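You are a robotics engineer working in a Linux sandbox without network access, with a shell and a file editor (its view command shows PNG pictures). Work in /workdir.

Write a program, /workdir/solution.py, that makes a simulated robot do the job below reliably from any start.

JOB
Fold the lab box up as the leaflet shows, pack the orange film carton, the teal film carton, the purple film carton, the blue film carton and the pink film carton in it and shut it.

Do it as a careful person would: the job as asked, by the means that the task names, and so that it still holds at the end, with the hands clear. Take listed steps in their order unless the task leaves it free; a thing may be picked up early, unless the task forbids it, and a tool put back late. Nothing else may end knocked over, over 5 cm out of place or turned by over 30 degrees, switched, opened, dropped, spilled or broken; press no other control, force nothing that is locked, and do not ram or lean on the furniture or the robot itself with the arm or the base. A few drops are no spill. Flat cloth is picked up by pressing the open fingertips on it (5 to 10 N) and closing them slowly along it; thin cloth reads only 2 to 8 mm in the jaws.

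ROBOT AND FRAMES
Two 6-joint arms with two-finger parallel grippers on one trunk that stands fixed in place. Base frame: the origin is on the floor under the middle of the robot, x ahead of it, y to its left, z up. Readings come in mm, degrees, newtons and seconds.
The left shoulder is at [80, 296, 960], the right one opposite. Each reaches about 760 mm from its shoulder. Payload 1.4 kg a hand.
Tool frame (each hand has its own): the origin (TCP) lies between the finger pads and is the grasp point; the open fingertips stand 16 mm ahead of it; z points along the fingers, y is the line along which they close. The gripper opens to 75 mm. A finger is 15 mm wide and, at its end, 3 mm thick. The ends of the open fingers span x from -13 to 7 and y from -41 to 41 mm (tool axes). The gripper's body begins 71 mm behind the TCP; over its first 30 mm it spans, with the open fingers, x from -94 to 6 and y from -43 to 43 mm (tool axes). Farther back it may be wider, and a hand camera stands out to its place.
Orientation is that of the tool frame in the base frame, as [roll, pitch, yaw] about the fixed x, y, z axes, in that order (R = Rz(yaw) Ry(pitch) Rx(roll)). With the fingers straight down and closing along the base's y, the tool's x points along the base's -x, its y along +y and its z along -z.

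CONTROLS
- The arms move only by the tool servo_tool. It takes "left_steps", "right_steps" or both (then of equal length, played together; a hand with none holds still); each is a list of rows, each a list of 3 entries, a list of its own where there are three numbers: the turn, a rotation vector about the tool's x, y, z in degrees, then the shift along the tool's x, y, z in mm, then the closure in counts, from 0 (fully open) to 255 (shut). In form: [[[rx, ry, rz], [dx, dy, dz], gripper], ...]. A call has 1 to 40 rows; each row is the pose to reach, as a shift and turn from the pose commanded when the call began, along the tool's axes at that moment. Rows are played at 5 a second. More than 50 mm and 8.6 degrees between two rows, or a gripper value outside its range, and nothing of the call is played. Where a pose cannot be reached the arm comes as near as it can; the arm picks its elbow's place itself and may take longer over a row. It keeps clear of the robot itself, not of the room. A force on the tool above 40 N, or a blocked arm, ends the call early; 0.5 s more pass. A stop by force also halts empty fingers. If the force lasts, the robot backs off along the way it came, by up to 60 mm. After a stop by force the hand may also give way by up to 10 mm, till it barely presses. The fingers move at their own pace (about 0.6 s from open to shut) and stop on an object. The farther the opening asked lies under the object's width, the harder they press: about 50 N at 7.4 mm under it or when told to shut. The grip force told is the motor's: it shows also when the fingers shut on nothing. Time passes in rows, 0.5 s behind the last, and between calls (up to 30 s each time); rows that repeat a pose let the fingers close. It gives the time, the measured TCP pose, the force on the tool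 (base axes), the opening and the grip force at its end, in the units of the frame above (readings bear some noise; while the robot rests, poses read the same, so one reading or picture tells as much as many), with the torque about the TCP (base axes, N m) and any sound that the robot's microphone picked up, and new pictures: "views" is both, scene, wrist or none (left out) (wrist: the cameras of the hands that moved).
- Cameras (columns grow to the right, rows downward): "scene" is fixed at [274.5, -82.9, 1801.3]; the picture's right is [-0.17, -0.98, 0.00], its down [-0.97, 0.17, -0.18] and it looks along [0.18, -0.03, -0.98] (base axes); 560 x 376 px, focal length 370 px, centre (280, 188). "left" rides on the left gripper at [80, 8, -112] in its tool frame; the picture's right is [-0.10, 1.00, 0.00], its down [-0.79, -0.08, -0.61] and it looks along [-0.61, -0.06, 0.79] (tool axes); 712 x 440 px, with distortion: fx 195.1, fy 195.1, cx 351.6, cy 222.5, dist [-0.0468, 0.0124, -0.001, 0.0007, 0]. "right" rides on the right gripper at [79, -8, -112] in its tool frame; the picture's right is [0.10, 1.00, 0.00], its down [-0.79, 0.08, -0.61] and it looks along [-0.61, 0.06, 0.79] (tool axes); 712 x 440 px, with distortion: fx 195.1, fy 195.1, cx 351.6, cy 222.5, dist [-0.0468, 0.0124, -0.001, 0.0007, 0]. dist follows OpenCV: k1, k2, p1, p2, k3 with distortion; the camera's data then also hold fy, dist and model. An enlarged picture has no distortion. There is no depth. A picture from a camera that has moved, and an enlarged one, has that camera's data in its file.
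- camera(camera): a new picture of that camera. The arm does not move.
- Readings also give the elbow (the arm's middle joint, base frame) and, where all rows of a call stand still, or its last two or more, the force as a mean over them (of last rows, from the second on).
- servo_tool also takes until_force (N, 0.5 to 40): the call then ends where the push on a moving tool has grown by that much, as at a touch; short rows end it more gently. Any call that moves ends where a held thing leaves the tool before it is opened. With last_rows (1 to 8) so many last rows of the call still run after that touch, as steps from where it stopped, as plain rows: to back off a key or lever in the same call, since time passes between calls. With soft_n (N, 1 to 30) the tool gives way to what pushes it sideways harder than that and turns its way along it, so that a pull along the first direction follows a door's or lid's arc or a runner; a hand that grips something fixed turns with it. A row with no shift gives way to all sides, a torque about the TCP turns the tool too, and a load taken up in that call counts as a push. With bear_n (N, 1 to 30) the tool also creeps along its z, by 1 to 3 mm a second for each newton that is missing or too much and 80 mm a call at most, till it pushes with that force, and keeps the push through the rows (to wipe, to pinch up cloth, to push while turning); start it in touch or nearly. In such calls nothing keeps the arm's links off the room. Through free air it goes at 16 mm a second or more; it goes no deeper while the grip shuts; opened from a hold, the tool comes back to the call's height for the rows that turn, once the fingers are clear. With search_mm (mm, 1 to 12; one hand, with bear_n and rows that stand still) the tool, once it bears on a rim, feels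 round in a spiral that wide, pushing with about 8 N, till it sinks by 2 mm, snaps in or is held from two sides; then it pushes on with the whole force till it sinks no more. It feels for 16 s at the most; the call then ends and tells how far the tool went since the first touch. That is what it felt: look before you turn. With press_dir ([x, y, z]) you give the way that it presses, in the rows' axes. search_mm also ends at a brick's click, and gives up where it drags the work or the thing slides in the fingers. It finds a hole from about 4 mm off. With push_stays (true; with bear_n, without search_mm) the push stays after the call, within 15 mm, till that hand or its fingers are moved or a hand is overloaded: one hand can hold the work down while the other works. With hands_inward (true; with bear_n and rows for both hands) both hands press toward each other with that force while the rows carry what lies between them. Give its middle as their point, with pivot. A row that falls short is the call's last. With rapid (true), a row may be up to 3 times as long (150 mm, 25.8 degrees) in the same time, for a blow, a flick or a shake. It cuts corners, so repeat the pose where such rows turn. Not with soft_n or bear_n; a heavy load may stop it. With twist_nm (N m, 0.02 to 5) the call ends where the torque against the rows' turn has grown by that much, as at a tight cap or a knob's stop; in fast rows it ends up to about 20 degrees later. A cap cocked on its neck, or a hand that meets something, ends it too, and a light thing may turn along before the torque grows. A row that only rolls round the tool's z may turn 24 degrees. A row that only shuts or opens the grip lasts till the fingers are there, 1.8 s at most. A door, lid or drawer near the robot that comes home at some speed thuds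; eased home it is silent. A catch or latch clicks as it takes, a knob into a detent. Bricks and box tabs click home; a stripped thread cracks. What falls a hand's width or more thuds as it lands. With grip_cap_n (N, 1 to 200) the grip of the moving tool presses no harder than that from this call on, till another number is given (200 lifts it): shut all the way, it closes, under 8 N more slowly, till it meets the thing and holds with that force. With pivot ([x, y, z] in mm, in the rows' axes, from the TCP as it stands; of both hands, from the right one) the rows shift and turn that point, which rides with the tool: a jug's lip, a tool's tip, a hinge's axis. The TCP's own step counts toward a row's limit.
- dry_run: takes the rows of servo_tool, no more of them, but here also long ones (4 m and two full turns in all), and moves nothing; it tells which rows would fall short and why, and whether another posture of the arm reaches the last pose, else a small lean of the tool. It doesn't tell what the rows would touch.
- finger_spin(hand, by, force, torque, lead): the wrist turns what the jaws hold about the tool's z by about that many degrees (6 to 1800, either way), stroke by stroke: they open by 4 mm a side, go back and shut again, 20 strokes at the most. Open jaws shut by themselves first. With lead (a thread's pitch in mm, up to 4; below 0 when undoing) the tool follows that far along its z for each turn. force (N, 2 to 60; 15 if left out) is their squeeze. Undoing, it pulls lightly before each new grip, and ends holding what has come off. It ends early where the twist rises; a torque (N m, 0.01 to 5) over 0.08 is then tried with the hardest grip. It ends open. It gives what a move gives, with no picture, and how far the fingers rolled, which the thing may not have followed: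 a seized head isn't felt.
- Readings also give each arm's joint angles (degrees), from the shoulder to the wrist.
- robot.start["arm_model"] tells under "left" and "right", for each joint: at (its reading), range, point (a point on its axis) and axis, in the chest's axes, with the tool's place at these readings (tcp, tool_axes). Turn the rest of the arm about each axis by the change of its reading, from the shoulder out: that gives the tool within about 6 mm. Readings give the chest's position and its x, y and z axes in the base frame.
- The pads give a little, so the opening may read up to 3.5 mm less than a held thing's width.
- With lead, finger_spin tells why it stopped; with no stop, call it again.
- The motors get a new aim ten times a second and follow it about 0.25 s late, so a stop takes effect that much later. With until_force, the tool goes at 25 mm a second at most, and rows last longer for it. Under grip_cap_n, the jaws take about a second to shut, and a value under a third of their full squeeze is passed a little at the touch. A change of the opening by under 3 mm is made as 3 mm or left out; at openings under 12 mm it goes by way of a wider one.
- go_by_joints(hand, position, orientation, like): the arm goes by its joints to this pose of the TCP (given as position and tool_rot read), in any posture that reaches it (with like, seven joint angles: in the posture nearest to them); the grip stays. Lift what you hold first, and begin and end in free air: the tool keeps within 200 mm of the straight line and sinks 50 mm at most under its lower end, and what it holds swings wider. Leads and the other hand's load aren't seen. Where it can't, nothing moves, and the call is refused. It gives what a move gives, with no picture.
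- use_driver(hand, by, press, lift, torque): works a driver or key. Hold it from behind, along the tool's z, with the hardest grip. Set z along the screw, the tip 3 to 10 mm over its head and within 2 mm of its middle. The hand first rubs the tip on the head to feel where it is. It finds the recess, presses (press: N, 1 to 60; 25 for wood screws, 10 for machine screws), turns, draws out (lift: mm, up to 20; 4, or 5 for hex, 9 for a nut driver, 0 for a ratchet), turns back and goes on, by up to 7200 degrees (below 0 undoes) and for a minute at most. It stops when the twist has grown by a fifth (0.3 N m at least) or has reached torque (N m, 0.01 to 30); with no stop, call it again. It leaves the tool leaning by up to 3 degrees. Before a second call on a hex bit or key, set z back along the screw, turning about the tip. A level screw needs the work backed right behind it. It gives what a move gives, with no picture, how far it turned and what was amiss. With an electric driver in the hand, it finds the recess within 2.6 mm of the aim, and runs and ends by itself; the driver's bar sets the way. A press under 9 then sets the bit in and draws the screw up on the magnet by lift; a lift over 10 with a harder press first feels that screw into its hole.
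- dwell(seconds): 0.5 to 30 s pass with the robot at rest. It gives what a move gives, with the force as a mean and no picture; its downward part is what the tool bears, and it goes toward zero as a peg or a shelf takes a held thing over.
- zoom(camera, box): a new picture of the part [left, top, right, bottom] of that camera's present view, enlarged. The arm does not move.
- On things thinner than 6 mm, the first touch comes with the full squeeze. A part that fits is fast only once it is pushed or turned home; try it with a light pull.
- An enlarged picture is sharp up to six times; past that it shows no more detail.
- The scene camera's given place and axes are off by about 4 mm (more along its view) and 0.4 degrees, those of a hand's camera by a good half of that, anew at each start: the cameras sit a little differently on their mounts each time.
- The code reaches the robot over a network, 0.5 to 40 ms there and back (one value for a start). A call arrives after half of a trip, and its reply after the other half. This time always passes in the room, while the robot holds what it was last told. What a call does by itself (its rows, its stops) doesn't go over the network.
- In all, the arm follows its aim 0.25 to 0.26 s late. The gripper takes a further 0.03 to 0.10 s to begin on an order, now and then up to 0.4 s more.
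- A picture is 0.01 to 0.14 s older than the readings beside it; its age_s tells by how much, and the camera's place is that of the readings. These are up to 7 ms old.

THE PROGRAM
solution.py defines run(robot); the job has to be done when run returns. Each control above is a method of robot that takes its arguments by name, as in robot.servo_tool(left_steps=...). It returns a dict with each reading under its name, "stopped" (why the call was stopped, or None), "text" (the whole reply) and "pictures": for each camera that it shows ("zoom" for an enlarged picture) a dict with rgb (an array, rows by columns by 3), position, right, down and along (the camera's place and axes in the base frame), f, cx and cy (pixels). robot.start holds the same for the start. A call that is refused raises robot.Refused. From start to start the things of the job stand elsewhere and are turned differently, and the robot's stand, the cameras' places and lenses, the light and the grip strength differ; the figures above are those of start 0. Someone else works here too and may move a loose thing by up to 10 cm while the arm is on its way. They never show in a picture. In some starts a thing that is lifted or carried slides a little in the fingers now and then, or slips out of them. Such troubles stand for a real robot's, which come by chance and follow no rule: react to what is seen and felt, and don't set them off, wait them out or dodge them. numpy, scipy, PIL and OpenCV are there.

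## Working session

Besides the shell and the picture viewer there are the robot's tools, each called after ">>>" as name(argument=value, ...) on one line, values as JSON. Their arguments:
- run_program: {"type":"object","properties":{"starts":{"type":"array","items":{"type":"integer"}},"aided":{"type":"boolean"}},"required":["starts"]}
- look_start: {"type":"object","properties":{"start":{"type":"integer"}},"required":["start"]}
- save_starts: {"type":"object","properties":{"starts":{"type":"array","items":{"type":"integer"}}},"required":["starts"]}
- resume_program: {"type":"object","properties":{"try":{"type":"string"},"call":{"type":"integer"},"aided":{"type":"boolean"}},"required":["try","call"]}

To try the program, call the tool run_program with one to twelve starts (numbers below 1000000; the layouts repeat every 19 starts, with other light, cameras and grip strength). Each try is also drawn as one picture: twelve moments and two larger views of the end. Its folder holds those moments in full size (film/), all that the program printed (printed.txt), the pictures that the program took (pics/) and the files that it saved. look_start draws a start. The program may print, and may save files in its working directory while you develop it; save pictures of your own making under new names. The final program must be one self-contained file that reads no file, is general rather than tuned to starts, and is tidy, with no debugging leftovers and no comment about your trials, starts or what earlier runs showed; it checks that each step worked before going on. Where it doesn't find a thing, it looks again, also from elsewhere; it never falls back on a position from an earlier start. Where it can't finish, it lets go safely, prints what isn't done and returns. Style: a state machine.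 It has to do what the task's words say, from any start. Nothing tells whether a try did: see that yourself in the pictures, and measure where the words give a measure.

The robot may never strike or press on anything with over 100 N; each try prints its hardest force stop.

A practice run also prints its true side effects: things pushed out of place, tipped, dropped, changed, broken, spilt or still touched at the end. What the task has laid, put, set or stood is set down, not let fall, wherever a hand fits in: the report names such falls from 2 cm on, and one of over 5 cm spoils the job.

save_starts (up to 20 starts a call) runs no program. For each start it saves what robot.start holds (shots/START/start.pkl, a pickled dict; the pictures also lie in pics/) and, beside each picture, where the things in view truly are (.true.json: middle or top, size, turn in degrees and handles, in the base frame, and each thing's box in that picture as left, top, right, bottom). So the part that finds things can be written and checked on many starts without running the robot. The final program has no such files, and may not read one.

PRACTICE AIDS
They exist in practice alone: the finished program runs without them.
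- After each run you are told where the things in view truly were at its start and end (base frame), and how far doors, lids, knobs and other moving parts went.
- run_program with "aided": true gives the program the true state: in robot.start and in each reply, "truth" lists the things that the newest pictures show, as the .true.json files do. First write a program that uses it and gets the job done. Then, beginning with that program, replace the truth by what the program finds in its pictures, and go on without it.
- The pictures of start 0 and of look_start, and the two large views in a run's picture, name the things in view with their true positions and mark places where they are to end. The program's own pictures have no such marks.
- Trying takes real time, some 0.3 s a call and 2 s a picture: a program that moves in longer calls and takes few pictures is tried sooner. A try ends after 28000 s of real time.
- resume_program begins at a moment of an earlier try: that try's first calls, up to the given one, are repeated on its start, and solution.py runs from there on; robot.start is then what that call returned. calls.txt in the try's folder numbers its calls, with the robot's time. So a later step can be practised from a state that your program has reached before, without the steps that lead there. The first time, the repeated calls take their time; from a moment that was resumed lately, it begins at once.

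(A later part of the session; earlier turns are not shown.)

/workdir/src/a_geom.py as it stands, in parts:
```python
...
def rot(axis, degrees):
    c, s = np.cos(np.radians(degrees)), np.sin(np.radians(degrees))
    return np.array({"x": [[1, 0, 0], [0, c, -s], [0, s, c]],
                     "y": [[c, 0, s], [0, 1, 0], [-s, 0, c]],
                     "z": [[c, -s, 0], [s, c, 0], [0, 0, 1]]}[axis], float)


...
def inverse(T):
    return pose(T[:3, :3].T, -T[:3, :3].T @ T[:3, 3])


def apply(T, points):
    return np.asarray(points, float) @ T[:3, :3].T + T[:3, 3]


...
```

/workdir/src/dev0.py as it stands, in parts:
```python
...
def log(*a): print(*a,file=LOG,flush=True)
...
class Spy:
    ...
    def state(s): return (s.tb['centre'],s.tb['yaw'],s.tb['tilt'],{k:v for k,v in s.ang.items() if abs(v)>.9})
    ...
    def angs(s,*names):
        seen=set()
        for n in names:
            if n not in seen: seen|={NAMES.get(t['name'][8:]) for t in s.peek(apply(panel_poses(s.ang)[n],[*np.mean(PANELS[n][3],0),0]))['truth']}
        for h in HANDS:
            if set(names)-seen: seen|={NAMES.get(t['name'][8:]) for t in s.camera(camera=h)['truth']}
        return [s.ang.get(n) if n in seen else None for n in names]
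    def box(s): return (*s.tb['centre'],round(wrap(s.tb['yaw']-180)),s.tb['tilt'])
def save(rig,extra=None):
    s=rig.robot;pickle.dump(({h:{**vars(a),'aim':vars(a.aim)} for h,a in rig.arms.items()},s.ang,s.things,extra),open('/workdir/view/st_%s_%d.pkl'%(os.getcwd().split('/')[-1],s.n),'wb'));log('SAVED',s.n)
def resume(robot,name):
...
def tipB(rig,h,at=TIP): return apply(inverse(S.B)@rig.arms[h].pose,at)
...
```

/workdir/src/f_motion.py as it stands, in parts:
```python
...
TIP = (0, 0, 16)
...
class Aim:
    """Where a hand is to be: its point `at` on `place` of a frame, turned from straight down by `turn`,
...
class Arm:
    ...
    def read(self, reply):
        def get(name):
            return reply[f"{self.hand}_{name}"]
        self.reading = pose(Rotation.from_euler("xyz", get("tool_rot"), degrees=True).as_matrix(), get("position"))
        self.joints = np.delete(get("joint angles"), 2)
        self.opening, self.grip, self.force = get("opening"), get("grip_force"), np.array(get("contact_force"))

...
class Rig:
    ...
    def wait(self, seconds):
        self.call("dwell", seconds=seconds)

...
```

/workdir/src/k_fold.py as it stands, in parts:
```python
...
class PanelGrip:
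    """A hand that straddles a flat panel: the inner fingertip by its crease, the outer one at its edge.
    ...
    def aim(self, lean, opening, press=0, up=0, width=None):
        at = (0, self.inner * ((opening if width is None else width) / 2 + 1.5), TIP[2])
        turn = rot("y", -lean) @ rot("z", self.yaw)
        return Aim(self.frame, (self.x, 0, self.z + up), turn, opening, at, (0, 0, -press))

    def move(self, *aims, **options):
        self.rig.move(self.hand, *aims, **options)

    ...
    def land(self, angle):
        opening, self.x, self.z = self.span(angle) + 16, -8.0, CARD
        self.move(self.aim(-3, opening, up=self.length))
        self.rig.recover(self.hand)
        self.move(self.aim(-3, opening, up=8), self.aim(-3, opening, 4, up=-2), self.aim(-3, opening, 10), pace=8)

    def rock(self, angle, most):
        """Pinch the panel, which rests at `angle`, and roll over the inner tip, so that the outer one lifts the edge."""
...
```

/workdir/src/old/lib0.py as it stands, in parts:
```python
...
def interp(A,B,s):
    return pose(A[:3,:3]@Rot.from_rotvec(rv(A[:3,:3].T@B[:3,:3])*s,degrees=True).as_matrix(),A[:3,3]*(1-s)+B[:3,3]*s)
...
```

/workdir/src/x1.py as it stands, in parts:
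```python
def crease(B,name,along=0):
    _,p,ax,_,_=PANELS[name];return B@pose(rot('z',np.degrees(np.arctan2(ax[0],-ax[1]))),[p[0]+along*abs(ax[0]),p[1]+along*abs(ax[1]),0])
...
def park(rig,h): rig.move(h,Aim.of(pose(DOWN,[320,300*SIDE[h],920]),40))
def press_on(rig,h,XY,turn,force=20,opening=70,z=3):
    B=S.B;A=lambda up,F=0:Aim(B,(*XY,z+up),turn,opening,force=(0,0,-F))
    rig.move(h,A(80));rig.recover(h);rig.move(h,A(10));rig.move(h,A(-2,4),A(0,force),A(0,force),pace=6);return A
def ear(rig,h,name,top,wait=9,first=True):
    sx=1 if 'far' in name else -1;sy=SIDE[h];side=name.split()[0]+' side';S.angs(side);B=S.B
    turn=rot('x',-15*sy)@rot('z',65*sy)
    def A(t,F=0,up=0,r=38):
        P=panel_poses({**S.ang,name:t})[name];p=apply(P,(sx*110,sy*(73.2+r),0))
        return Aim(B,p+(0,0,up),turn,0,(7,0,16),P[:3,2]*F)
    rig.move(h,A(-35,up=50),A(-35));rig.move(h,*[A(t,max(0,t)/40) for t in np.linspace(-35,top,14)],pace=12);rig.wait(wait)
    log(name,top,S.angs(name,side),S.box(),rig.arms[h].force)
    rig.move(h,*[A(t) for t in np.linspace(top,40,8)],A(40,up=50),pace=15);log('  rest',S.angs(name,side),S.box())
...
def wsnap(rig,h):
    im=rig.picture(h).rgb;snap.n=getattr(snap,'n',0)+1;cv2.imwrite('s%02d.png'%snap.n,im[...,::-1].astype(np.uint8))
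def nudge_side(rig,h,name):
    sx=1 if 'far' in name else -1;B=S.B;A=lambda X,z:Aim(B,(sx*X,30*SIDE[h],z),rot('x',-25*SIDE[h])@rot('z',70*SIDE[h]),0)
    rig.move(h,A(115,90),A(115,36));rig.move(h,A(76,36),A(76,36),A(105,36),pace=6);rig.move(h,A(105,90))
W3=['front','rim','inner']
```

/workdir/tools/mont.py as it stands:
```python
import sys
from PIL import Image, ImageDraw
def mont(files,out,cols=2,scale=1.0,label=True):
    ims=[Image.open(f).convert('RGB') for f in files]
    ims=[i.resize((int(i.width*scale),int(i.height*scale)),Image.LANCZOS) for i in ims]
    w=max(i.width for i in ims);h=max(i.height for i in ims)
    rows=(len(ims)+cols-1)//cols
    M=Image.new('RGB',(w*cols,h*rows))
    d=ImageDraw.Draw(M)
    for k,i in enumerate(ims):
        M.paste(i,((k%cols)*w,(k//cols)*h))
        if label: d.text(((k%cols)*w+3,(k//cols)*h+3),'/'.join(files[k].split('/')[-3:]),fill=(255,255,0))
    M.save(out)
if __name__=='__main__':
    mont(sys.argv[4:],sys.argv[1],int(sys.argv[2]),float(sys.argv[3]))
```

>>> resume_program(try="042_start5", call=249, aided=true)

```text
start 5: the program ran to its end; ended at 565 s after 62 calls; force stops 0; side effects: lab box is still touched; picture: runs/044_start5/film.png
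truly, at the start (base frame, mm): lab box middle [328.0, 95.0, 741.0], turned 176.0 degrees; orange film carton middle [562.0, 38.0, 754.0], turned 94.0 degrees; lab box inside top [328.0, 93.0, 743.0], turned 176.0 degrees; teal film carton middle [519.0, -58.0, 754.0], turned 64.0 degrees; purple film carton middle [525.0, 155.0, 754.0], turned 114.0 degrees; blue film carton middle [514.0, -151.0, 758.0], turned -91.0 degrees; pink film carton middle [354.0, -290.0, 758.0], turned -5.0 degrees; lab box front wall middle [336.0, 196.0, 741.0], turned to -0.0 degrees (shut 90.0, open 0.0); lab box wall top middle [338.0, 223.0, 741.0], turned to -0.0 degrees (shut 90.0, open 0.0); lab box inner wall middle [340.0, 250.0, 741.0], turned to 0.0 degrees (shut 90.0, open 0.0); lab box left front ear middle [441.0, 190.0, 741.0], turned to -0.0 degrees (shut 90.0, open 0.0); lab box left side middle [434.0, 87.0, 741.0], turned to -0.0 degrees (shut 90.0, open 0.0); lab box right front ear middle [230.0, 205.0, 741.0], turned to -0.0 degrees (shut 90.0, open 0.0); lab box right side middle [223.0, 103.0, 741.0], turned to -0.0 degrees (shut 90.0, open 0.0); lab box lid flap middle [307.0, -191.0, 741.0], turned to 0.0 degrees (shut 90.0, open 0.0); lab box lid middle [314.0, -101.0, 741.0], turned to 0.0 degrees (shut 90.0, open 0.0)
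truly, at the end (base frame, mm): lab box middle [347.0, 18.0, 741.0], turned 178.0 degrees; orange film carton middle [562.0, 38.0, 754.0], turned 94.0 degrees; lab box inside top [347.0, 16.0, 743.0], turned 178.0 degrees; teal film carton middle [519.0, -58.0, 754.0], turned 64.0 degrees; purple film carton middle [525.0, 155.0, 754.0], turned 114.0 degrees; blue film carton middle [523.0, -149.0, 758.0], turned -84.0 degrees; pink film carton middle [358.0, -311.0, 758.0], turned 4.0 degrees; lab box back wall middle [344.0, -83.0, 742.0], turned to 0.0 degrees (shut 90.0, open 0.0); lab box inner wall middle [349.0, 117.0, 805.0], turned to 67.6 degrees (shut 90.0, open 0.0); lab box right back ear middle [284.0, -60.0, 770.0], turned to 77.3 degrees (shut 90.0, open 0.0); lab box left back ear middle [404.0, -57.0, 770.0], turned to 89.8 degrees (shut 90.0, open 0.0); lab box front wall middle [349.0, 110.0, 760.0], turned to 50.9 degrees (shut 90.0, open 0.0); lab box right front ear middle [291.0, 96.0, 771.0], turned to 84.3 degrees (shut 90.0, open 0.0); lab box right side middle [260.0, 20.0, 765.0], turned to 77.9 degrees (shut 90.0, open 0.0); lab box left side middle [432.0, 16.0, 765.0], turned to 79.9 degrees (shut 90.0, open 0.0); lab box left front ear middle [406.0, 92.0, 770.0], turned to 85.9 degrees (shut 90.0, open 0.0)
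truly, parts that move: lab box front wall turns from 90 (shut) to 0 (open) degrees: -0 at the start, -0 to 91.1 on the way, 50.9 at the end; lab box wall top turns from 90 (shut) to 0 (open) degrees: -0 at the start, -0.1 to 13.9 on the way, 1.3 at the end; lab box inner wall turns from 90 (shut) to 0 (open) degrees: 0 at the start, 0 to 121.3 on the way, 67.6 at the end; lab box left front ear turns from 90 (shut) to 0 (open) degrees: -0 at the start, -0 to 94.1 on the way, 85.9 at the end; lab box left side turns from 90 (shut) to 0 (open) degrees: -0 at the start, -0 to 79.9 on the way, 79.9 at the end; lab box right front ear turns from 90 (shut) to 0 (open) degrees: -0 at the start, -0 to 92.7 on the way, 84.3 at the end; lab box right side turns from 90 (shut) to 0 (open) degrees: -0 at the start, -0 to 84 on the way, 77.9 at the end; lab box lid flap turns from 90 (shut) to 0 (open) degrees: 0 at the start, 0 to 0 on the way, 0 at the end
```

```bash
cd /workdir && ./lg; python3 tools/mont.py view/a.png 4 0.45 runs/044_start5/s*.png
```

```text
== runs/044_start5
o60 [9.2, 6.6, 25.9] [79.8, 77.9, 85.9, 84.1] [-11.9 161.7  44.6] [-12.  154.6  44.4] 0.0 40.2 [-2.7  3.7  0.1] (347.0, 19.0)
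o105 [9.8, 13.9, 52.6] [79.8, 77.9, 85.9, 84.1] [-12.  136.7  60. ] [-12.  118.6  52.1] 0.0 39.6 [-3.   6.8  1.8] (347.0, 19.0)
o160 [-0.0, 5.5, 91.3] [79.8, 77.9, 85.9, 84.1] [-22.2 129.    1.4] [-12.   92.1  22.3] 0.0 39.8 [0.6 3.3 6. ] (347.0, 19.0)
back [8.3, 1.8, 52.5] [79.8, 77.9, 85.9, 84.1] [-13.9 151.6  34.9] [-12.  150.2  35.8] 0.0 40.7 [ 0.1 -0.3  2.3] (347.0, 19.0)
SAVED 272
up60 [43.1, 8.6, 88.0] [79.8, 77.8, 85.9, 84.1] [-8.7 99.7 53.2] [-12.   89.1  56.4] 0.0 40.0 [-0.1  5.1  0. ] (347.0, 18.0)
under [22.1, 1.4, 50.3] [79.8, 77.8, 85.9, 84.1] [-13.6 142.5   7.2] [-12. 140.   8.] 0.0 39.7 [ 0.1 -1.5  1.5] (347.0, 18.0)
up88 [65.1, 1.4, 50.3] [79.8, 77.8, 85.9, 84.1] [-14.5  89.9  33.8] [-12.  78.  41.] 0.0 40.0 [ 0.6  4.4 -1.6] (347.0, 18.0)
free [35.7, 1.4, 50.3] [79.8, 77.8, 85.9, 84.1] [-10.4 131.6  68.3] [-12. 130.  70.] 0.0 40.0 [-0.4  1.1 -2.2] (347.0, 18.0)
SAVED 286
d1 [83.2, 5.7, 73.8] [79.8, 77.2, 88.0, 87.7] [-11.9  92.   44.5] [-12.  92.  42.] 38.1 0.1 [-0.6  1.3 -1.4] (347.0, 18.0)
d2 [91.0, 6.5, 82.0] [79.5, 77.9, 93.1, 92.6] [-11.6  79.2  46.7] [-12.  79.  40.] 37.7 0.1 [-3.7  3.6  4.9] (347.0, 18.0)
d3 [91.1, 7.9, 88.4] [79.5, 78.9, 94.0, 92.7] [-11.4  80.5  47.2] [-12.  80.  30.] 37.7 0.0 [-2.4  5.6 13.5] (347.0, 18.0)
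d4 [90.9, 8.4, 98.8] [79.5, 80.2, 92.5, 91.3] [-11.8  81.3  44.7] [-12.  80.  18.] 37.7 0.1 [-1.1  5.8 20.4] (347.0, 18.0)
d5 [89.8, 8.4, 110.9] [79.5, 81.9, 89.7, 89.6] [-10.6  74.8  42.2] [-12.  80.  18.] 24.4 35.3 [ 1.3 -0.2 15.8] (347.0, 18.0)
d6 [90.0, 8.5, 117.7] [79.5, 83.1, 89.6, 89.6] [-10.2  74.   41.9] [-12.  80.  18.] 19.2 46.7 [ 1.  -0.2 15.5] (347.0, 18.0)
d7 [90.1, 10.1, 121.3] [79.5, 84.0, 89.7, 89.7] [-11.4  73.1  41.9] [-12.  80.  18.] 16.6 32.4 [-1.1  1.8 15.6] (347.0, 18.0)
out [50.9, 1.3, 67.6] [79.9, 77.9, 89.7, 84.3] [-10.8  72.8  98.8] [-12.  74. 100.] 25.5 0.0 [ 1.   0.5 -2.4] (347.0, 18.0)
SAVED 311
```

```bash
cd /workdir && python3 -c "
from PIL import Image
fs=['runs/044_start5/s%02d.png'%k for k in (2,3,10,11,12,15)]
M=Image.new('RGB',(1260,720))
for k,f in enumerate(fs): M.paste(Image.open(f).crop((200,20,480,260)).resize((420,360),Image.LANCZOS),((k%3)*420,(k//3)*360))
M.save('view/a.png')"
```

```text
(no output)
```

View /workdir/view/a.png

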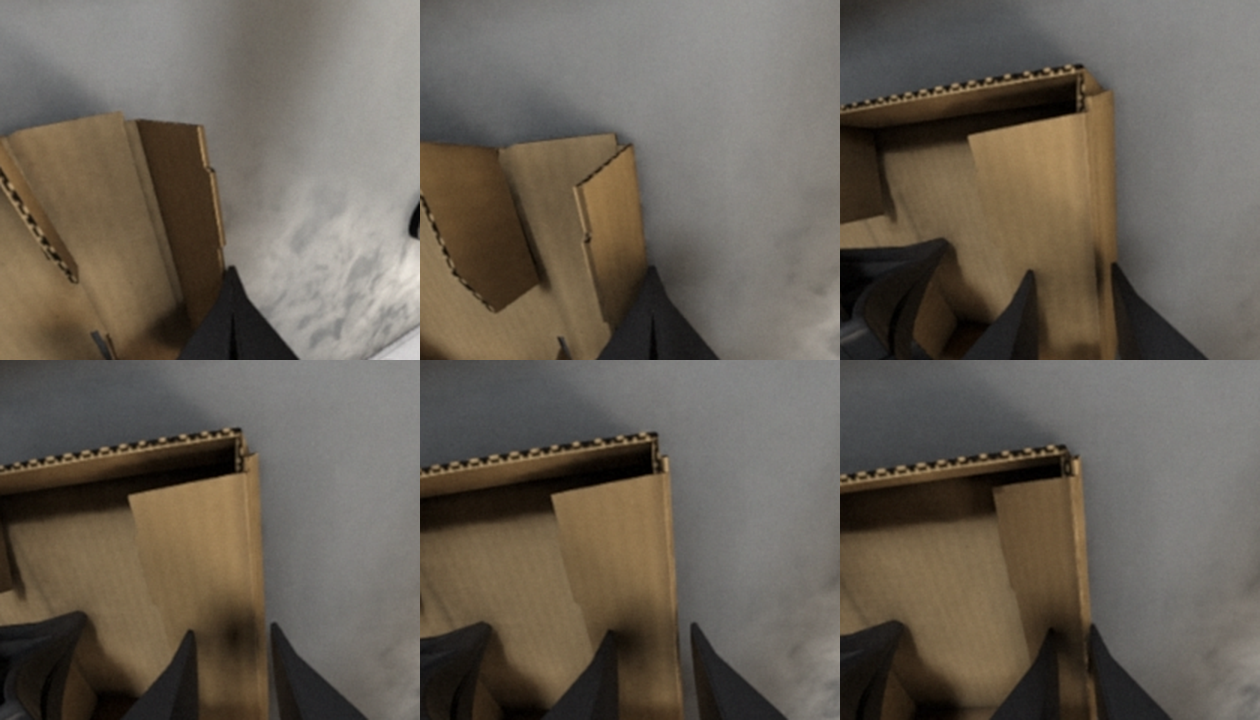

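```bash
cd /workdir && cat >> src/x1.py <<'EOF'
def push_over(rig,h,name,length,turn,top=160,along=0,press=12,t0=35):
    F=crease(S.B,name,along);turn=F[:3,:3].T@S.B[:3,:3]@turn;r=length-10
    def A(t,f=0,up=0):
        R=rot('y',-t);return Aim(F,R@(r,0,-1.5)+(4*np.sin(np.radians(t)),0,1.5+up),turn,0,force=R@(0,0,f))
    rig.move(h,Aim(F,(length+12,0,85),turn,0),Aim(F,(length+12,0,18),turn,0))
    rig.move(h,*[A(t,np.interp(t,(t0,70,120,top),(0,3,3,press))) for t in np.linspace(t0,top,24)],pace=5);rig.wait(12)
    log(name,top,S.angs(name),S.box(),rig.arms[h].force,apply(inverse(F)@rig.arms[h].pose,TIP))
    rig.move(h,A(top-10),A(120),A(90,up=3),A(75,up=3),A(75,up=50),pace=8);log('  rest',S.angs(name),S.state()[3])
EOF
cat > src/e5.py <<'EOF'
exec(open('/workdir/src/x1.py').read())
def run(robot):
    rig=resume(robot,'039_start5_157')
    for h,o,s,e in (('right','left',-1,'back'),('left','right',1,'front')):
        park(rig,h);A=press_on(rig,o,(-4,-50*s),rot('x',33*s)@rot('z',90*s),opening=0)
        if s<0:
            for n in ('far','near'): push_over(rig,h,n+' side',47.7,rot('x',20)@rot('z',-65),along=-20)
            save(rig)
        for n in ('far','near'): ear(rig,h,'%s %s ear'%(n,e),130)
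        if s<0: park(rig,h);rig.move(o,A(0),A(80))
    for n in('far side','near side'): nudge_side(rig,h,n);log(S.angs(n))
    save(rig)
EOF
./mk e5
```

```text
(no output)
```

>>> resume_program(try="039_start5", call=157, aided=true)

```text
start 5: the program ran to its end; ended at 332 s after 14 calls; force stops 0; side effects: lab box is still touched; picture: runs/045_start5/film.png
truly, at the start (base frame, mm): lab box middle [328.0, 95.0, 741.0], turned 176.0 degrees; orange film carton middle [562.0, 38.0, 754.0], turned 94.0 degrees; lab box inside top [328.0, 93.0, 743.0], turned 176.0 degrees; teal film carton middle [519.0, -58.0, 754.0], turned 64.0 degrees; purple film carton middle [525.0, 155.0, 754.0], turned 114.0 degrees; blue film carton middle [514.0, -151.0, 758.0], turned -91.0 degrees; pink film carton middle [354.0, -290.0, 758.0], turned -5.0 degrees; lab box front wall middle [336.0, 196.0, 741.0], turned to -0.0 degrees (shut 90.0, open 0.0); lab box wall top middle [338.0, 223.0, 741.0], turned to -0.0 degrees (shut 90.0, open 0.0); lab box inner wall middle [340.0, 250.0, 741.0], turned to 0.0 degrees (shut 90.0, open 0.0); lab box left front ear middle [441.0, 190.0, 741.0], turned to -0.0 degrees (shut 90.0, open 0.0); lab box left side middle [434.0, 87.0, 741.0], turned to -0.0 degrees (shut 90.0, open 0.0); lab box right front ear middle [230.0, 205.0, 741.0], turned to -0.0 degrees (shut 90.0, open 0.0); lab box right side middle [223.0, 103.0, 741.0], turned to -0.0 degrees (shut 90.0, open 0.0); lab box lid flap middle [307.0, -191.0, 741.0], turned to 0.0 degrees (shut 90.0, open 0.0); lab box lid middle [314.0, -101.0, 741.0], turned to 0.0 degrees (shut 90.0, open 0.0)
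truly, at the end (base frame, mm): lab box middle [345.0, 20.0, 741.0], turned 179.0 degrees; orange film carton middle [562.0, 38.0, 754.0], turned 94.0 degrees; lab box inside top [345.0, 18.0, 743.0], turned 179.0 degrees; teal film carton middle [519.0, -58.0, 754.0], turned 64.0 degrees; purple film carton middle [525.0, 155.0, 754.0], turned 114.0 degrees; blue film carton middle [523.0, -149.0, 758.0], turned -84.0 degrees; pink film carton middle [358.0, -310.0, 758.0], turned 5.0 degrees; lab box front wall middle [348.0, 121.0, 742.0], turned to 0.4 degrees (shut 90.0, open 0.0); lab box wall top middle [348.0, 148.0, 742.0], turned to 0.0 degrees (shut 90.0, open 0.0); lab box right side middle [258.0, 22.0, 765.0], turned to 77.5 degrees (shut 90.0, open 0.0); lab box right back ear middle [256.0, -78.0, 765.0], turned to -0.3 degrees (shut 90.0, open 0.0); lab box right front ear middle [261.0, 125.0, 765.0], turned to -0.7 degrees (shut 90.0, open 0.0); lab box inner wall middle [349.0, 175.0, 742.0], turned to 0.0 degrees (shut 90.0, open 0.0); lab box left front ear middle [437.0, 119.0, 765.0], turned to -12.5 degrees (shut 90.0, open 0.0); lab box left side middle [428.0, 18.0, 766.0], turned to 86.9 degrees (shut 90.0, open 0.0); lab box back wall middle [343.0, -81.0, 742.0], turned to 0.0 degrees (shut 90.0, open 0.0)
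truly, parts that move: lab box front wall turns from 90 (shut) to 0 (open) degrees: -0 at the start, -0 to 0.7 on the way, 0.4 at the end; lab box wall top turns from 90 (shut) to 0 (open) degrees: -0 at the start, -0 to -0 on the way, 0 at the end; lab box inner wall turns from 90 (shut) to 0 (open) degrees: 0 at the start, 0 to 0 on the way, 0 at the end; lab box left front ear turns from 90 (shut) to 0 (open) degrees: -0 at the start, -27.5 to -0 on the way, -12.5 at the end; lab box left side turns from 90 (shut) to 0 (open) degrees: -0 at the start, -0 to 146 on the way, 86.9 at the end; lab box right front ear turns from 90 (shut) to 0 (open) degrees: -0 at the start, -0.7 to 0.4 on the way, -0.7 at the end; lab box right side turns from 90 (shut) to 0 (open) degrees: -0 at the start, -0 to 130.4 on the way, 77.5 at the end; lab box lid flap turns from 90 (shut) to 0 (open) degrees: 0 at the start, 0 to 0 on the way, 0 at the end
```

```bash
cd /workdir && ./lg
```

```text
== runs/045_start5
far side 160 [146.0] (345.0, 20.0, 741.0, -1, 0) [ 5.  -1.6 14.7] [-26.7  -5.8  10.6]
  rest [86.9] {'far front ear': -12.5, 'far side': 86.9, 'near side': 77.5, 'far back ear': -12.5}
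TIGHT 171 {'body': -11, 'joint': -3}
TEXT 171 right hand out of reach, approached as far as the arm can: row 12 (row 12: the arm would meet the robot's body; short by 15.0 mm and 0.0 degrees)
CRASH Trouble('a pose was out of reach') [('run', 628), ('push_over', 45), ('move', 393), ('move_together', 412), ('play', 620), ('play', 430)]
```

```bash
cd /workdir && python3 - <<'EOF'
p='/workdir/src/x1.py';s=open(p).read()
s=s.replace("rig.move(h,Aim(F,(length+12,0,85),turn,0),Aim(F,(length+12,0,18),turn,0))","t0=S.ang[name]-30;rig.move(h,A(t0,up=55),A(t0))")
s=s.replace("A(-35,up=50),A(-35));rig.move(h,*[A(t,max(0,t)/40) for t in np.linspace(-35,top,14)]","A(-45,up=50),A(-45));rig.move(h,*[A(t,max(0,t)/60) for t in np.linspace(-45,top,14)]")
open(p,'w').write(s)
EOF
cat >> src/x1.py <<'EOF'
def front(rig):
    h='left';a=rig.arms[h]
    F=crease(S.B,'rim',-12);g=PanelGrip(rig,h,F,52.2,-90);g.rep=lambda t:log('  ',S.angs(*W3),g.arm.grip)
    rig.move(h,g.aim(-3,65,up=90))
    for th in (0,10):
        g.land(th);g.rock(th,25);log('rest',S.angs(*W3),S.box())
    rig.move(h,g.aim(-3,0,up=70));save(rig)
def roll(rig):
    h='left';B=S.B;a=rig.arms[h]
    def A(Y,z,lean,o,fy,fz): return Aim(B,(-10,Y,z),rot('x',-lean),o,(0,-o/2,16),(0,-fy,-fz))
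    last=np.array([190,4,45,0,0,0.]);rig.move(h,A(190,45,45,0,0,0),A(*last))
    for P in ((161,4,45,0,0,0),(146,35,45,0,1,-1),(120,62,35,0,2,-1),(92,76,25,38,2,0),(58,78,25,38,2,1),(42,56,25,38,0,3),(42,38,10,38,0,5),(42,20,0,38,0,5),(58,20,0,22,0,4),(72,20,0,2,0,2)):
        P=np.array(P,float);n=int(max(np.hypot(*(P[:2]-last[:2]))/6,abs(P[3]-last[3])/4,1))
        try: rig.move(h,*[A(*p) for p in np.linspace(last,P,n+1)[1:]],pace=4)
        except Trouble: rig.move(h,A(*P),A(*P))
        last=P
        log(P,S.angs(*W3),[S.ang[k] for k in('far side','near side','far front ear','near front ear')],tipB(rig,h,(0,-a.opening/2,16)),a.opening,a.grip,a.force,S.box()[:2]);wsnap(rig,h)
    rig.move(h,*[A(60,20,0,26,0,0)]*3,A(60,100,0,26,0,0));log(S.angs(*W3));wsnap(rig,h);save(rig)
EOF
echo "    front(rig);roll(rig)" >> src/e5.py; ./mk e5
```

```text
(no output)
```

>>> resume_program(try="039_start5", call=157, aided=true)

```text
start 5: the program ran to its end; ended at 427 s after 48 calls; force stops 1, the hardest at 51 N; side effects: lab box is still touched; picture: runs/046_start5/film.png
truly, at the start (base frame, mm): lab box middle [328.0, 95.0, 741.0], turned 176.0 degrees; orange film carton middle [562.0, 38.0, 754.0], turned 94.0 degrees; lab box inside top [328.0, 93.0, 743.0], turned 176.0 degrees; teal film carton middle [519.0, -58.0, 754.0], turned 64.0 degrees; purple film carton middle [525.0, 155.0, 754.0], turned 114.0 degrees; blue film carton middle [514.0, -151.0, 758.0], turned -91.0 degrees; pink film carton middle [354.0, -290.0, 758.0], turned -5.0 degrees; lab box front wall middle [336.0, 196.0, 741.0], turned to -0.0 degrees (shut 90.0, open 0.0); lab box wall top middle [338.0, 223.0, 741.0], turned to -0.0 degrees (shut 90.0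, open 0.0); lab box inner wall middle [340.0, 250.0, 741.0], turned to 0.0 degrees (shut 90.0, open 0.0); lab box left front ear middle [441.0, 190.0, 741.0], turned to -0.0 degrees (shut 90.0, open 0.0); lab box left side middle [434.0, 87.0, 741.0], turned to -0.0 degrees (shut 90.0, open 0.0); lab box right front ear middle [230.0, 205.0, 741.0], turned to -0.0 degrees (shut 90.0, open 0.0); lab box right side middle [223.0, 103.0, 741.0], turned to -0.0 degrees (shut 90.0, open 0.0); lab box lid flap middle [307.0, -191.0, 741.0], turned to 0.0 degrees (shut 90.0, open 0.0); lab box lid middle [314.0, -101.0, 741.0], turned to 0.0 degrees (shut 90.0, open 0.0)
truly, at the end (base frame, mm): lab box middle [346.0, 20.0, 741.0], turned 179.0 degrees; orange film carton middle [562.0, 38.0, 754.0], turned 94.0 degrees; lab box inside top [346.0, 18.0, 743.0], turned 179.0 degrees; teal film carton middle [519.0, -58.0, 754.0], turned 64.0 degrees; purple film carton middle [525.0, 155.0, 754.0], turned 114.0 degrees; blue film carton middle [523.0, -149.0, 758.0], turned -84.0 degrees; lab box back wall middle [343.0, -81.0, 741.0], turned to 0.0 degrees (shut 90.0, open 0.0); lab box right front ear middle [244.0, 117.0, 763.0], turned to -42.6 degrees (shut 90.0, open 0.0); lab box left back ear middle [405.0, -57.0, 771.0], turned to 86.1 degrees (shut 90.0, open 0.0); lab box right back ear middle [241.0, -71.0, 763.0], turned to -43.1 degrees (shut 90.0, open 0.0); lab box right side middle [261.0, 22.0, 765.0], turned to 83.2 degrees (shut 90.0, open 0.0); lab box left side middle [433.0, 18.0, 765.0], turned to 75.6 degrees (shut 90.0, open 0.0); lab box lid middle [341.0, -176.0, 742.0], turned to -0.0 degrees (shut 90.0, open 0.0); lab box front wall middle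 [348.0, 121.0, 742.0], turned to 0.4 degrees (shut 90.0, open 0.0); lab box wall top middle [349.0, 148.0, 742.0], turned to 0.0 degrees (shut 90.0, open 0.0); lab box inner wall middle [349.0, 175.0, 742.0], turned to 0.0 degrees (shut 90.0, open 0.0)
truly, parts that move: lab box front wall turns from 90 (shut) to 0 (open) degrees: -0 at the start, -0 to 0.6 on the way, 0.4 at the end; lab box wall top turns from 90 (shut) to 0 (open) degrees: -0 at the start, -0 to -0 on the way, 0 at the end; lab box inner wall turns from 90 (shut) to 0 (open) degrees: 0 at the start, 0 to 0 on the way, 0 at the end; lab box left front ear turns from 90 (shut) to 0 (open) degrees: -0 at the start, -27 to 141.3 on the way, 83.8 at the end; lab box left side turns from 90 (shut) to 0 (open) degrees: -0 at the start, -0 to 145.8 on the way, 75.6 at the end; lab box right front ear turns from 90 (shut) to 0 (open) degrees: -0 at the start, -75.4 to -0 on the way, -42.6 at the end; lab box right side turns from 90 (shut) to 0 (open) degrees: -0 at the start, -0 to 159.8 on the way, 83.2 at the end; lab box lid flap turns from 90 (shut) to 0 (open) degrees: 0 at the start, 0 to 0 on the way, 0 at the end
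```

```bash
cd /workdir && ./lg
```

```text
== runs/046_start5
far side 160 [145.8] (345.0, 20.0, 741.0, -1, 0) [ 5.3 -0.9 14.6] [-27.1  -5.4  10.9]
  rest [86.8] {'far front ear': -12.4, 'far side': 86.8, 'near side': 77.5, 'far back ear': -12.4}
near side 160 [159.8] (345.0, 20.0, 741.0, -1, 0) [-6.1 -0.9 12.6] [-35.6   0.3  14.1]
  rest [95.4] {'far front ear': -12.4, 'far side': 86.8, 'near front ear': -42.8, 'near side': 95.4, 'near back ear': -42.8, 'far back ear': -12.4}
SAVED 176
far back ear 130 [145.1, 72.1] (346.0, 20.0, 741.0, -1, 0) [-4.3 -3.   1.4]
  rest [86.1, 72.3] (346.0, 20.0, 741.0, -1, 0)
near back ear 130 [-43.1, 83.2] (346.0, 20.0, 741.0, -1, 0) [-1.9 -2.   0.8]
  rest [-43.1, 83.2] (346.0, 20.0, 741.0, -1, 0)
far front ear 130 [141.3, 75.0] (346.0, 20.0, 741.0, -1, 0) [-4.5  2.9  1. ]
  rest [83.8, 75.6] (346.0, 20.0, 741.0, -1, 0)
TEXT 205 stopped in row 10 (left hand): the force on the tool passed its limit at 51 N (the readings are from after the stop); the commanded pose is now the measured one
CRASH Trouble('stopped in row 10 (left hand): the force on the tool passed its limit at 51 N (the readings are from after the stop); the commanded pose is now the measured one') [('run', 630), ('ear', 30), ('move', 393), ('move_together', 412), ('play', 620), ('play', 430)]
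```

```bash
cd /workdir && python3 - <<'EOF'
p='/workdir/src/e5.py';s=open(p).read()
s=s.replace("""for n in ('far','near'): push_over(rig,h,n+' side',47.7,rot('x',20)@rot('z',-65),along=-20)""","""for n in ('far side','near side'):
                top=140
                for k in range(4):
                    push_over(rig,h,n,47.7,rot('x',20)@rot('z',-65),top,along=-20,press=9)
                    if S.ang[n]>85: break
                    top+=min(14,(87.5-S.ang[n])/.6)""")
open(p,'w').write(s)
EOF
./mk e5
```

```text
(no output)
```

>>> resume_program(try="039_start5", call=157, aided=true)

```text
start 5: the program ran to its end; ended at 614 s after 145 calls; force stops 0; side effects: lab box is still touched; picture: runs/047_start5/film.png
truly, at the start (base frame, mm): lab box middle [328.0, 95.0, 741.0], turned 176.0 degrees; orange film carton middle [562.0, 38.0, 754.0], turned 94.0 degrees; lab box inside top [328.0, 93.0, 743.0], turned 176.0 degrees; teal film carton middle [519.0, -58.0, 754.0], turned 64.0 degrees; purple film carton middle [525.0, 155.0, 754.0], turned 114.0 degrees; blue film carton middle [514.0, -151.0, 758.0], turned -91.0 degrees; pink film carton middle [354.0, -290.0, 758.0], turned -5.0 degrees; lab box front wall middle [336.0, 196.0, 741.0], turned to -0.0 degrees (shut 90.0, open 0.0); lab box wall top middle [338.0, 223.0, 741.0], turned to -0.0 degrees (shut 90.0, open 0.0); lab box inner wall middle [340.0, 250.0, 741.0], turned to 0.0 degrees (shut 90.0, open 0.0); lab box left front ear middle [441.0, 190.0, 741.0], turned to -0.0 degrees (shut 90.0, open 0.0); lab box left side middle [434.0, 87.0, 741.0], turned to -0.0 degrees (shut 90.0, open 0.0); lab box right front ear middle [230.0, 205.0, 741.0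], turned to -0.0 degrees (shut 90.0, open 0.0); lab box right side middle [223.0, 103.0, 741.0], turned to -0.0 degrees (shut 90.0, open 0.0); lab box lid flap middle [307.0, -191.0, 741.0], turned to 0.0 degrees (shut 90.0, open 0.0); lab box lid middle [314.0, -101.0, 741.0], turned to 0.0 degrees (shut 90.0, open 0.0)
truly, at the end (base frame, mm): lab box middle [345.0, 19.0, 741.0], turned 178.0 degrees; orange film carton middle [562.0, 38.0, 754.0], turned 94.0 degrees; lab box inside top [345.0, 17.0, 743.0], turned 178.0 degrees; teal film carton middle [519.0, -58.0, 754.0], turned 64.0 degrees; purple film carton middle [525.0, 155.0, 754.0], turned 114.0 degrees; blue film carton middle [523.0, -149.0, 758.0], turned -84.0 degrees; pink film carton middle [358.0, -311.0, 758.0], turned 4.0 degrees; lab box back wall middle [341.0, -82.0, 742.0], turned to 0.1 degrees (shut 90.0, open 0.0); lab box right back ear middle [285.0, -60.0, 767.0], turned to 73.7 degrees (shut 90.0, open 0.0); lab box inner wall middle [348.0, 108.0, 801.0], turned to 63.2 degrees (shut 90.0, open 0.0); lab box left back ear middle [399.0, -59.0, 768.0], turned to 85.6 degrees (shut 90.0, open 0.0); lab box wall top middle [349.0, 126.0, 783.0], turned to 25.8 degrees (shut 90.0, open 0.0); lab box front wall middle [348.0, 110.0, 760.0], turned to 51.4 degrees (shut 90.0, open 0.0); lab box right front ear middle [294.0, 96.0, 767.0], turned to 84.9 degrees (shut 90.0, open 0.0); lab box right side middle [262.0, 22.0, 766.0], turned to 86.9 degrees (shut 90.0, open 0.0); lab box left side middle [429.0, 15.0, 766.0], turned to 84.6 degrees (shut 90.0, open 0.0)
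truly, parts that move: lab box front wall turns from 90 (shut) to 0 (open) degrees: -0 at the start, -0.1 to 91.6 on the way, 51.4 at the end; lab box wall top turns from 90 (shut) to 0 (open) degrees: -0 at the start, -0 to 56.6 on the way, 25.8 at the end; lab box inner wall turns from 90 (shut) to 0 (open) degrees: 0 at the start, -0.5 to 122.6 on the way, 63.2 at the end; lab box left front ear turns from 90 (shut) to 0 (open) degrees: -0 at the start, -13.9 to 143.8 on the way, 90 at the end; lab box left side turns from 90 (shut) to 0 (open) degrees: -0 at the start, -0 to 141.2 on the way, 84.6 at the end; lab box right front ear turns from 90 (shut) to 0 (open) degrees: -0 at the start, -26.3 to 131.4 on the way, 84.9 at the end; lab box right side turns from 90 (shut) to 0 (open) degrees: -0 at the start, -0 to 145.5 on the way, 86.9 at the end; lab box lid flap turns from 90 (shut) to 0 (open) degrees: 0 at the start, 0 to 0 on the way, 0 at the end
```

```bash
cd /workdir && ./lg
```

```text
== runs/047_start5
far side 140 [139.1] (345.0, 20.0, 741.0, -2, 0) [7.8 0.6 5.2] [-23.7  -4.3  17.8]
  rest [82.8] {'far front ear': -1.2, 'far side': 82.8, 'near side': 77.5, 'far back ear': -1.2}
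far side 147.83333333333334 [141.2] (345.0, 20.0, 741.0, -2, 0) [ 6.6 -0.2  7.9] [-24.5  -5.7  15.9]
  rest [84.2] {'far side': 84.2, 'near side': 77.5}
far side 153.33333333333334 [140.2] (344.0, 20.0, 741.0, -2, 0) [ 3.1 -0.8 10.6] [-23.5  -5.2  14. ]
  rest [84.2] {'far side': 84.2, 'near side': 77.4}
far side 158.83333333333334 [140.0] (344.0, 20.0, 741.0, -2, 0) [ 5.2 -1.7 10.1] [-21.1  -3.8  12.8]
  rest [84.2] {'far side': 84.2, 'near side': 77.4}
TIGHT 189 {'body': 0, 'joint': 0}
TIGHT 190 {'joint': 0}
near side 140 [145.5] (345.0, 20.0, 741.0, -2, 0) [-7.9 -1.9  9. ] [-33.2   0.8  24.5]
  rest [86.7] {'far side': 84.2, 'near front ear': -12.2, 'near side': 86.7, 'near back ear': -12.2}
SAVED 194
far back ear 130 [144.3, 70.5] (345.0, 20.0, 741.0, -2, 0) [-3.3 -3.   0.5]
  rest [85.7, 70.3] (345.0, 20.0, 741.0, -2, 0)
near back ear 130 [125.0, 80.3] (345.0, 20.0, 741.0, -2, 0) [-2.2 -3.2  1.6]
  rest [73.8, 80.3] (345.0, 20.0, 741.0, -2, 0)
far front ear 130 [143.8, 73.1] (345.0, 20.0, 741.0, -2, 0) [-5.1  2.3  1.5]
  rest [85.4, 73.2] (345.0, 20.0, 741.0, -2, 0)
near front ear 130 [131.4, 76.7] (345.0, 20.0, 741.0, -2, 0) [ 2.8  0.1 -0.1]
  rest [77.6, 76.7] (345.0, 20.0, 741.0, -2, 0)
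[84.6]
[87.2]
SAVED 236
   [-0.1, 1.6, 1.0] 9.9
   [-0.1, 10.2, 9.8] 6.9
   [-0.1, 15.3, 14.5] 4.8
rest [-0.0, 0.9, -0.5] (345.0, 20.0, 741.0, -2, 0)
   [-0.1, 2.2, 1.9] 13.2
   [-0.1, 14.2, 13.6] 9.3
   [-0.1, 12.1, 19.0] 9.9
rest [-0.0, 0.7, 7.2] (345.0, 20.0, 741.0, -2, 0)
SAVED 268
[161.   4.  45.   0.   0.   0.] [-0.0, 0.5, 6.9] [84.6, 87.2, 85.4, 77.6] [-12.6 174.4   0.4] 0.0 37.4 [ 2.4 10.3  0.3] (345.0, 20.0)
[146.  35.  45.   0.   1.  -1.] [10.5, 14.2, 20.5] [84.6, 87.2, 85.4, 77.6] [-11.3 156.4  31.3] 0.0 37.6 [ 3.7  6.2 -0.5] (345.0, 19.0)
[120.  62.  35.   0.   2.  -1.] [50.1, 9.6, 15.0] [84.6, 82.5, 85.4, 81.0] [-10.2 118.1  63.5] 0.0 37.0 [-0.5  2.1 -2.9] (345.0, 19.0)
[92. 76. 25. 38.  2.  0.] [74.8, 8.0, 13.5] [84.6, 80.9, 87.2, 86.3] [-9.6 90.  76.5] 37.7 0.1 [-1.4  1.9 -3.2] (345.0, 19.0)
[58. 78. 25. 38.  2.  1.] [90.9, 13.2, 17.7] [84.6, 80.9, 94.2, 92.6] [-10.   62.4  75.7] 37.7 0.0 [-3.4  5.9  1.7] (345.0, 19.0)
[42. 56. 25. 38.  0.  3.] [91.6, 45.7, 27.4] [84.6, 81.0, 102.7, 98.0] [-10.5  48.2  59. ] 37.7 0.0 [-1.5  4.4  9.8] (345.0, 19.0)
[42. 38. 10. 38.  0.  5.] [91.2, 40.3, 61.1] [84.6, 82.2, 98.6, 95.9] [-10.4  47.7  49. ] 37.7 0.1 [-3.2  5.4 11.3] (345.0, 19.0)
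[42. 20.  0. 38.  0.  5.] [90.7, 41.3, 92.0] [84.6, 84.6, 92.6, 92.6] [-9.9 38.1 24.9] 38.1 1.2 [-3.5  3.1  7.5] (345.0, 19.0)
[58. 20.  0. 22.  0.  4.] [89.0, 43.7, 108.5] [84.6, 85.8, 89.5, 89.5] [-8.5 55.1 23.2] 23.7 14.5 [ 2.9 -2.1  5.5] (345.0, 19.0)
[72. 20.  0.  2.  0.  2.] [90.6, 56.6, 122.6] [84.6, 87.7, 90.0, 90.0] [-8.6 69.3 22.8] 8.1 44.5 [ 2.1 -3.7  3.3] (345.0, 19.0)
[51.4, 25.8, 63.2]
SAVED 302
```

```bash
cd /workdir && ls src src/old tools runs | head -120 && cat mk && cat lg && wc -l src/*.py
```

```text
runs:
002_start0
003_start1
003_start20
003_start5
004_start0
004_start16
005_start8
006_start8
007_start8
008_start10
009_start8
010_start8
011_start8
012_start8
013_start8
014_start8
015_start8
016_start8
017_start8
018_start8
019_start8
020_start8
021_start8
022_start8
023_start8
024_start8
025_start8
026_start8
027_start8
028_start8
029_start8
030_start8
031_start8
032_start8
033_start17
033_start5
033_start8
034_start5
035_start5
036_start17
036_start5
036_start8
037_start17
037_start5
037_start8
038_start17
038_start5
039_start5
040_start5
041_start5
042_start5
043_start5
044_start5
045_start5
046_start5
047_start5

src:
a_geom.py
b_model.py
c_picture.py
d_tips.py
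dev0.py
dev1.py
e1.py
e2.py
e3.py
e4.py
e5.py
f_motion.py
k_fold.py
old
x1.py

src/old:
dev0.py
dev1.py
e1.py
e10.py
e11.py
e12.py
e13.py
e14.py
e15.py
e16.py
e1_v1.py
e2.py
e3.py
e4.py
e5.py
e6.py
e7.py
e8.py
e9.py
k_fold_v1.py
lib0.py

tools:
colfit.py
env.py
errfit.py
fr.py
handrect.py
kinfit.py
layouts.py
mont.py
plot.py
pnp0.py
rect.py
s1.py
#!/bin/bash
cd /workdir; cat src/[a-z]_*.py src/dev0.py src/dev1.py src/$1.py > solution.py
cat >> solution.py <<'E'
_run=run
def run(robot):
    import traceback
    try: _run(robot)
    except Exception as e: log('CRASH',repr(e)[:300],[(f.name,f.lineno) for f in traceback.extract_tb(e.__traceback__)][1:])
E
#!/bin/bash
cd /workdir; n=$(ls runs | tail -1 | cut -c1-3); for d in runs/${1:-$n}_*; do echo "== $d"; cat $d/log.txt; done
  116 src/a_geom.py
   87 src/b_model.py
   41 src/c_picture.py
   34 src/d_tips.py
   78 src/dev0.py
   38 src/dev1.py
    6 src/e1.py
   22 src/e2.py
   13 src/e3.py
   26 src/e4.py
   18 src/e5.py
  158 src/f_motion.py
   69 src/k_fold.py
   66 src/x1.py
  772 total
```

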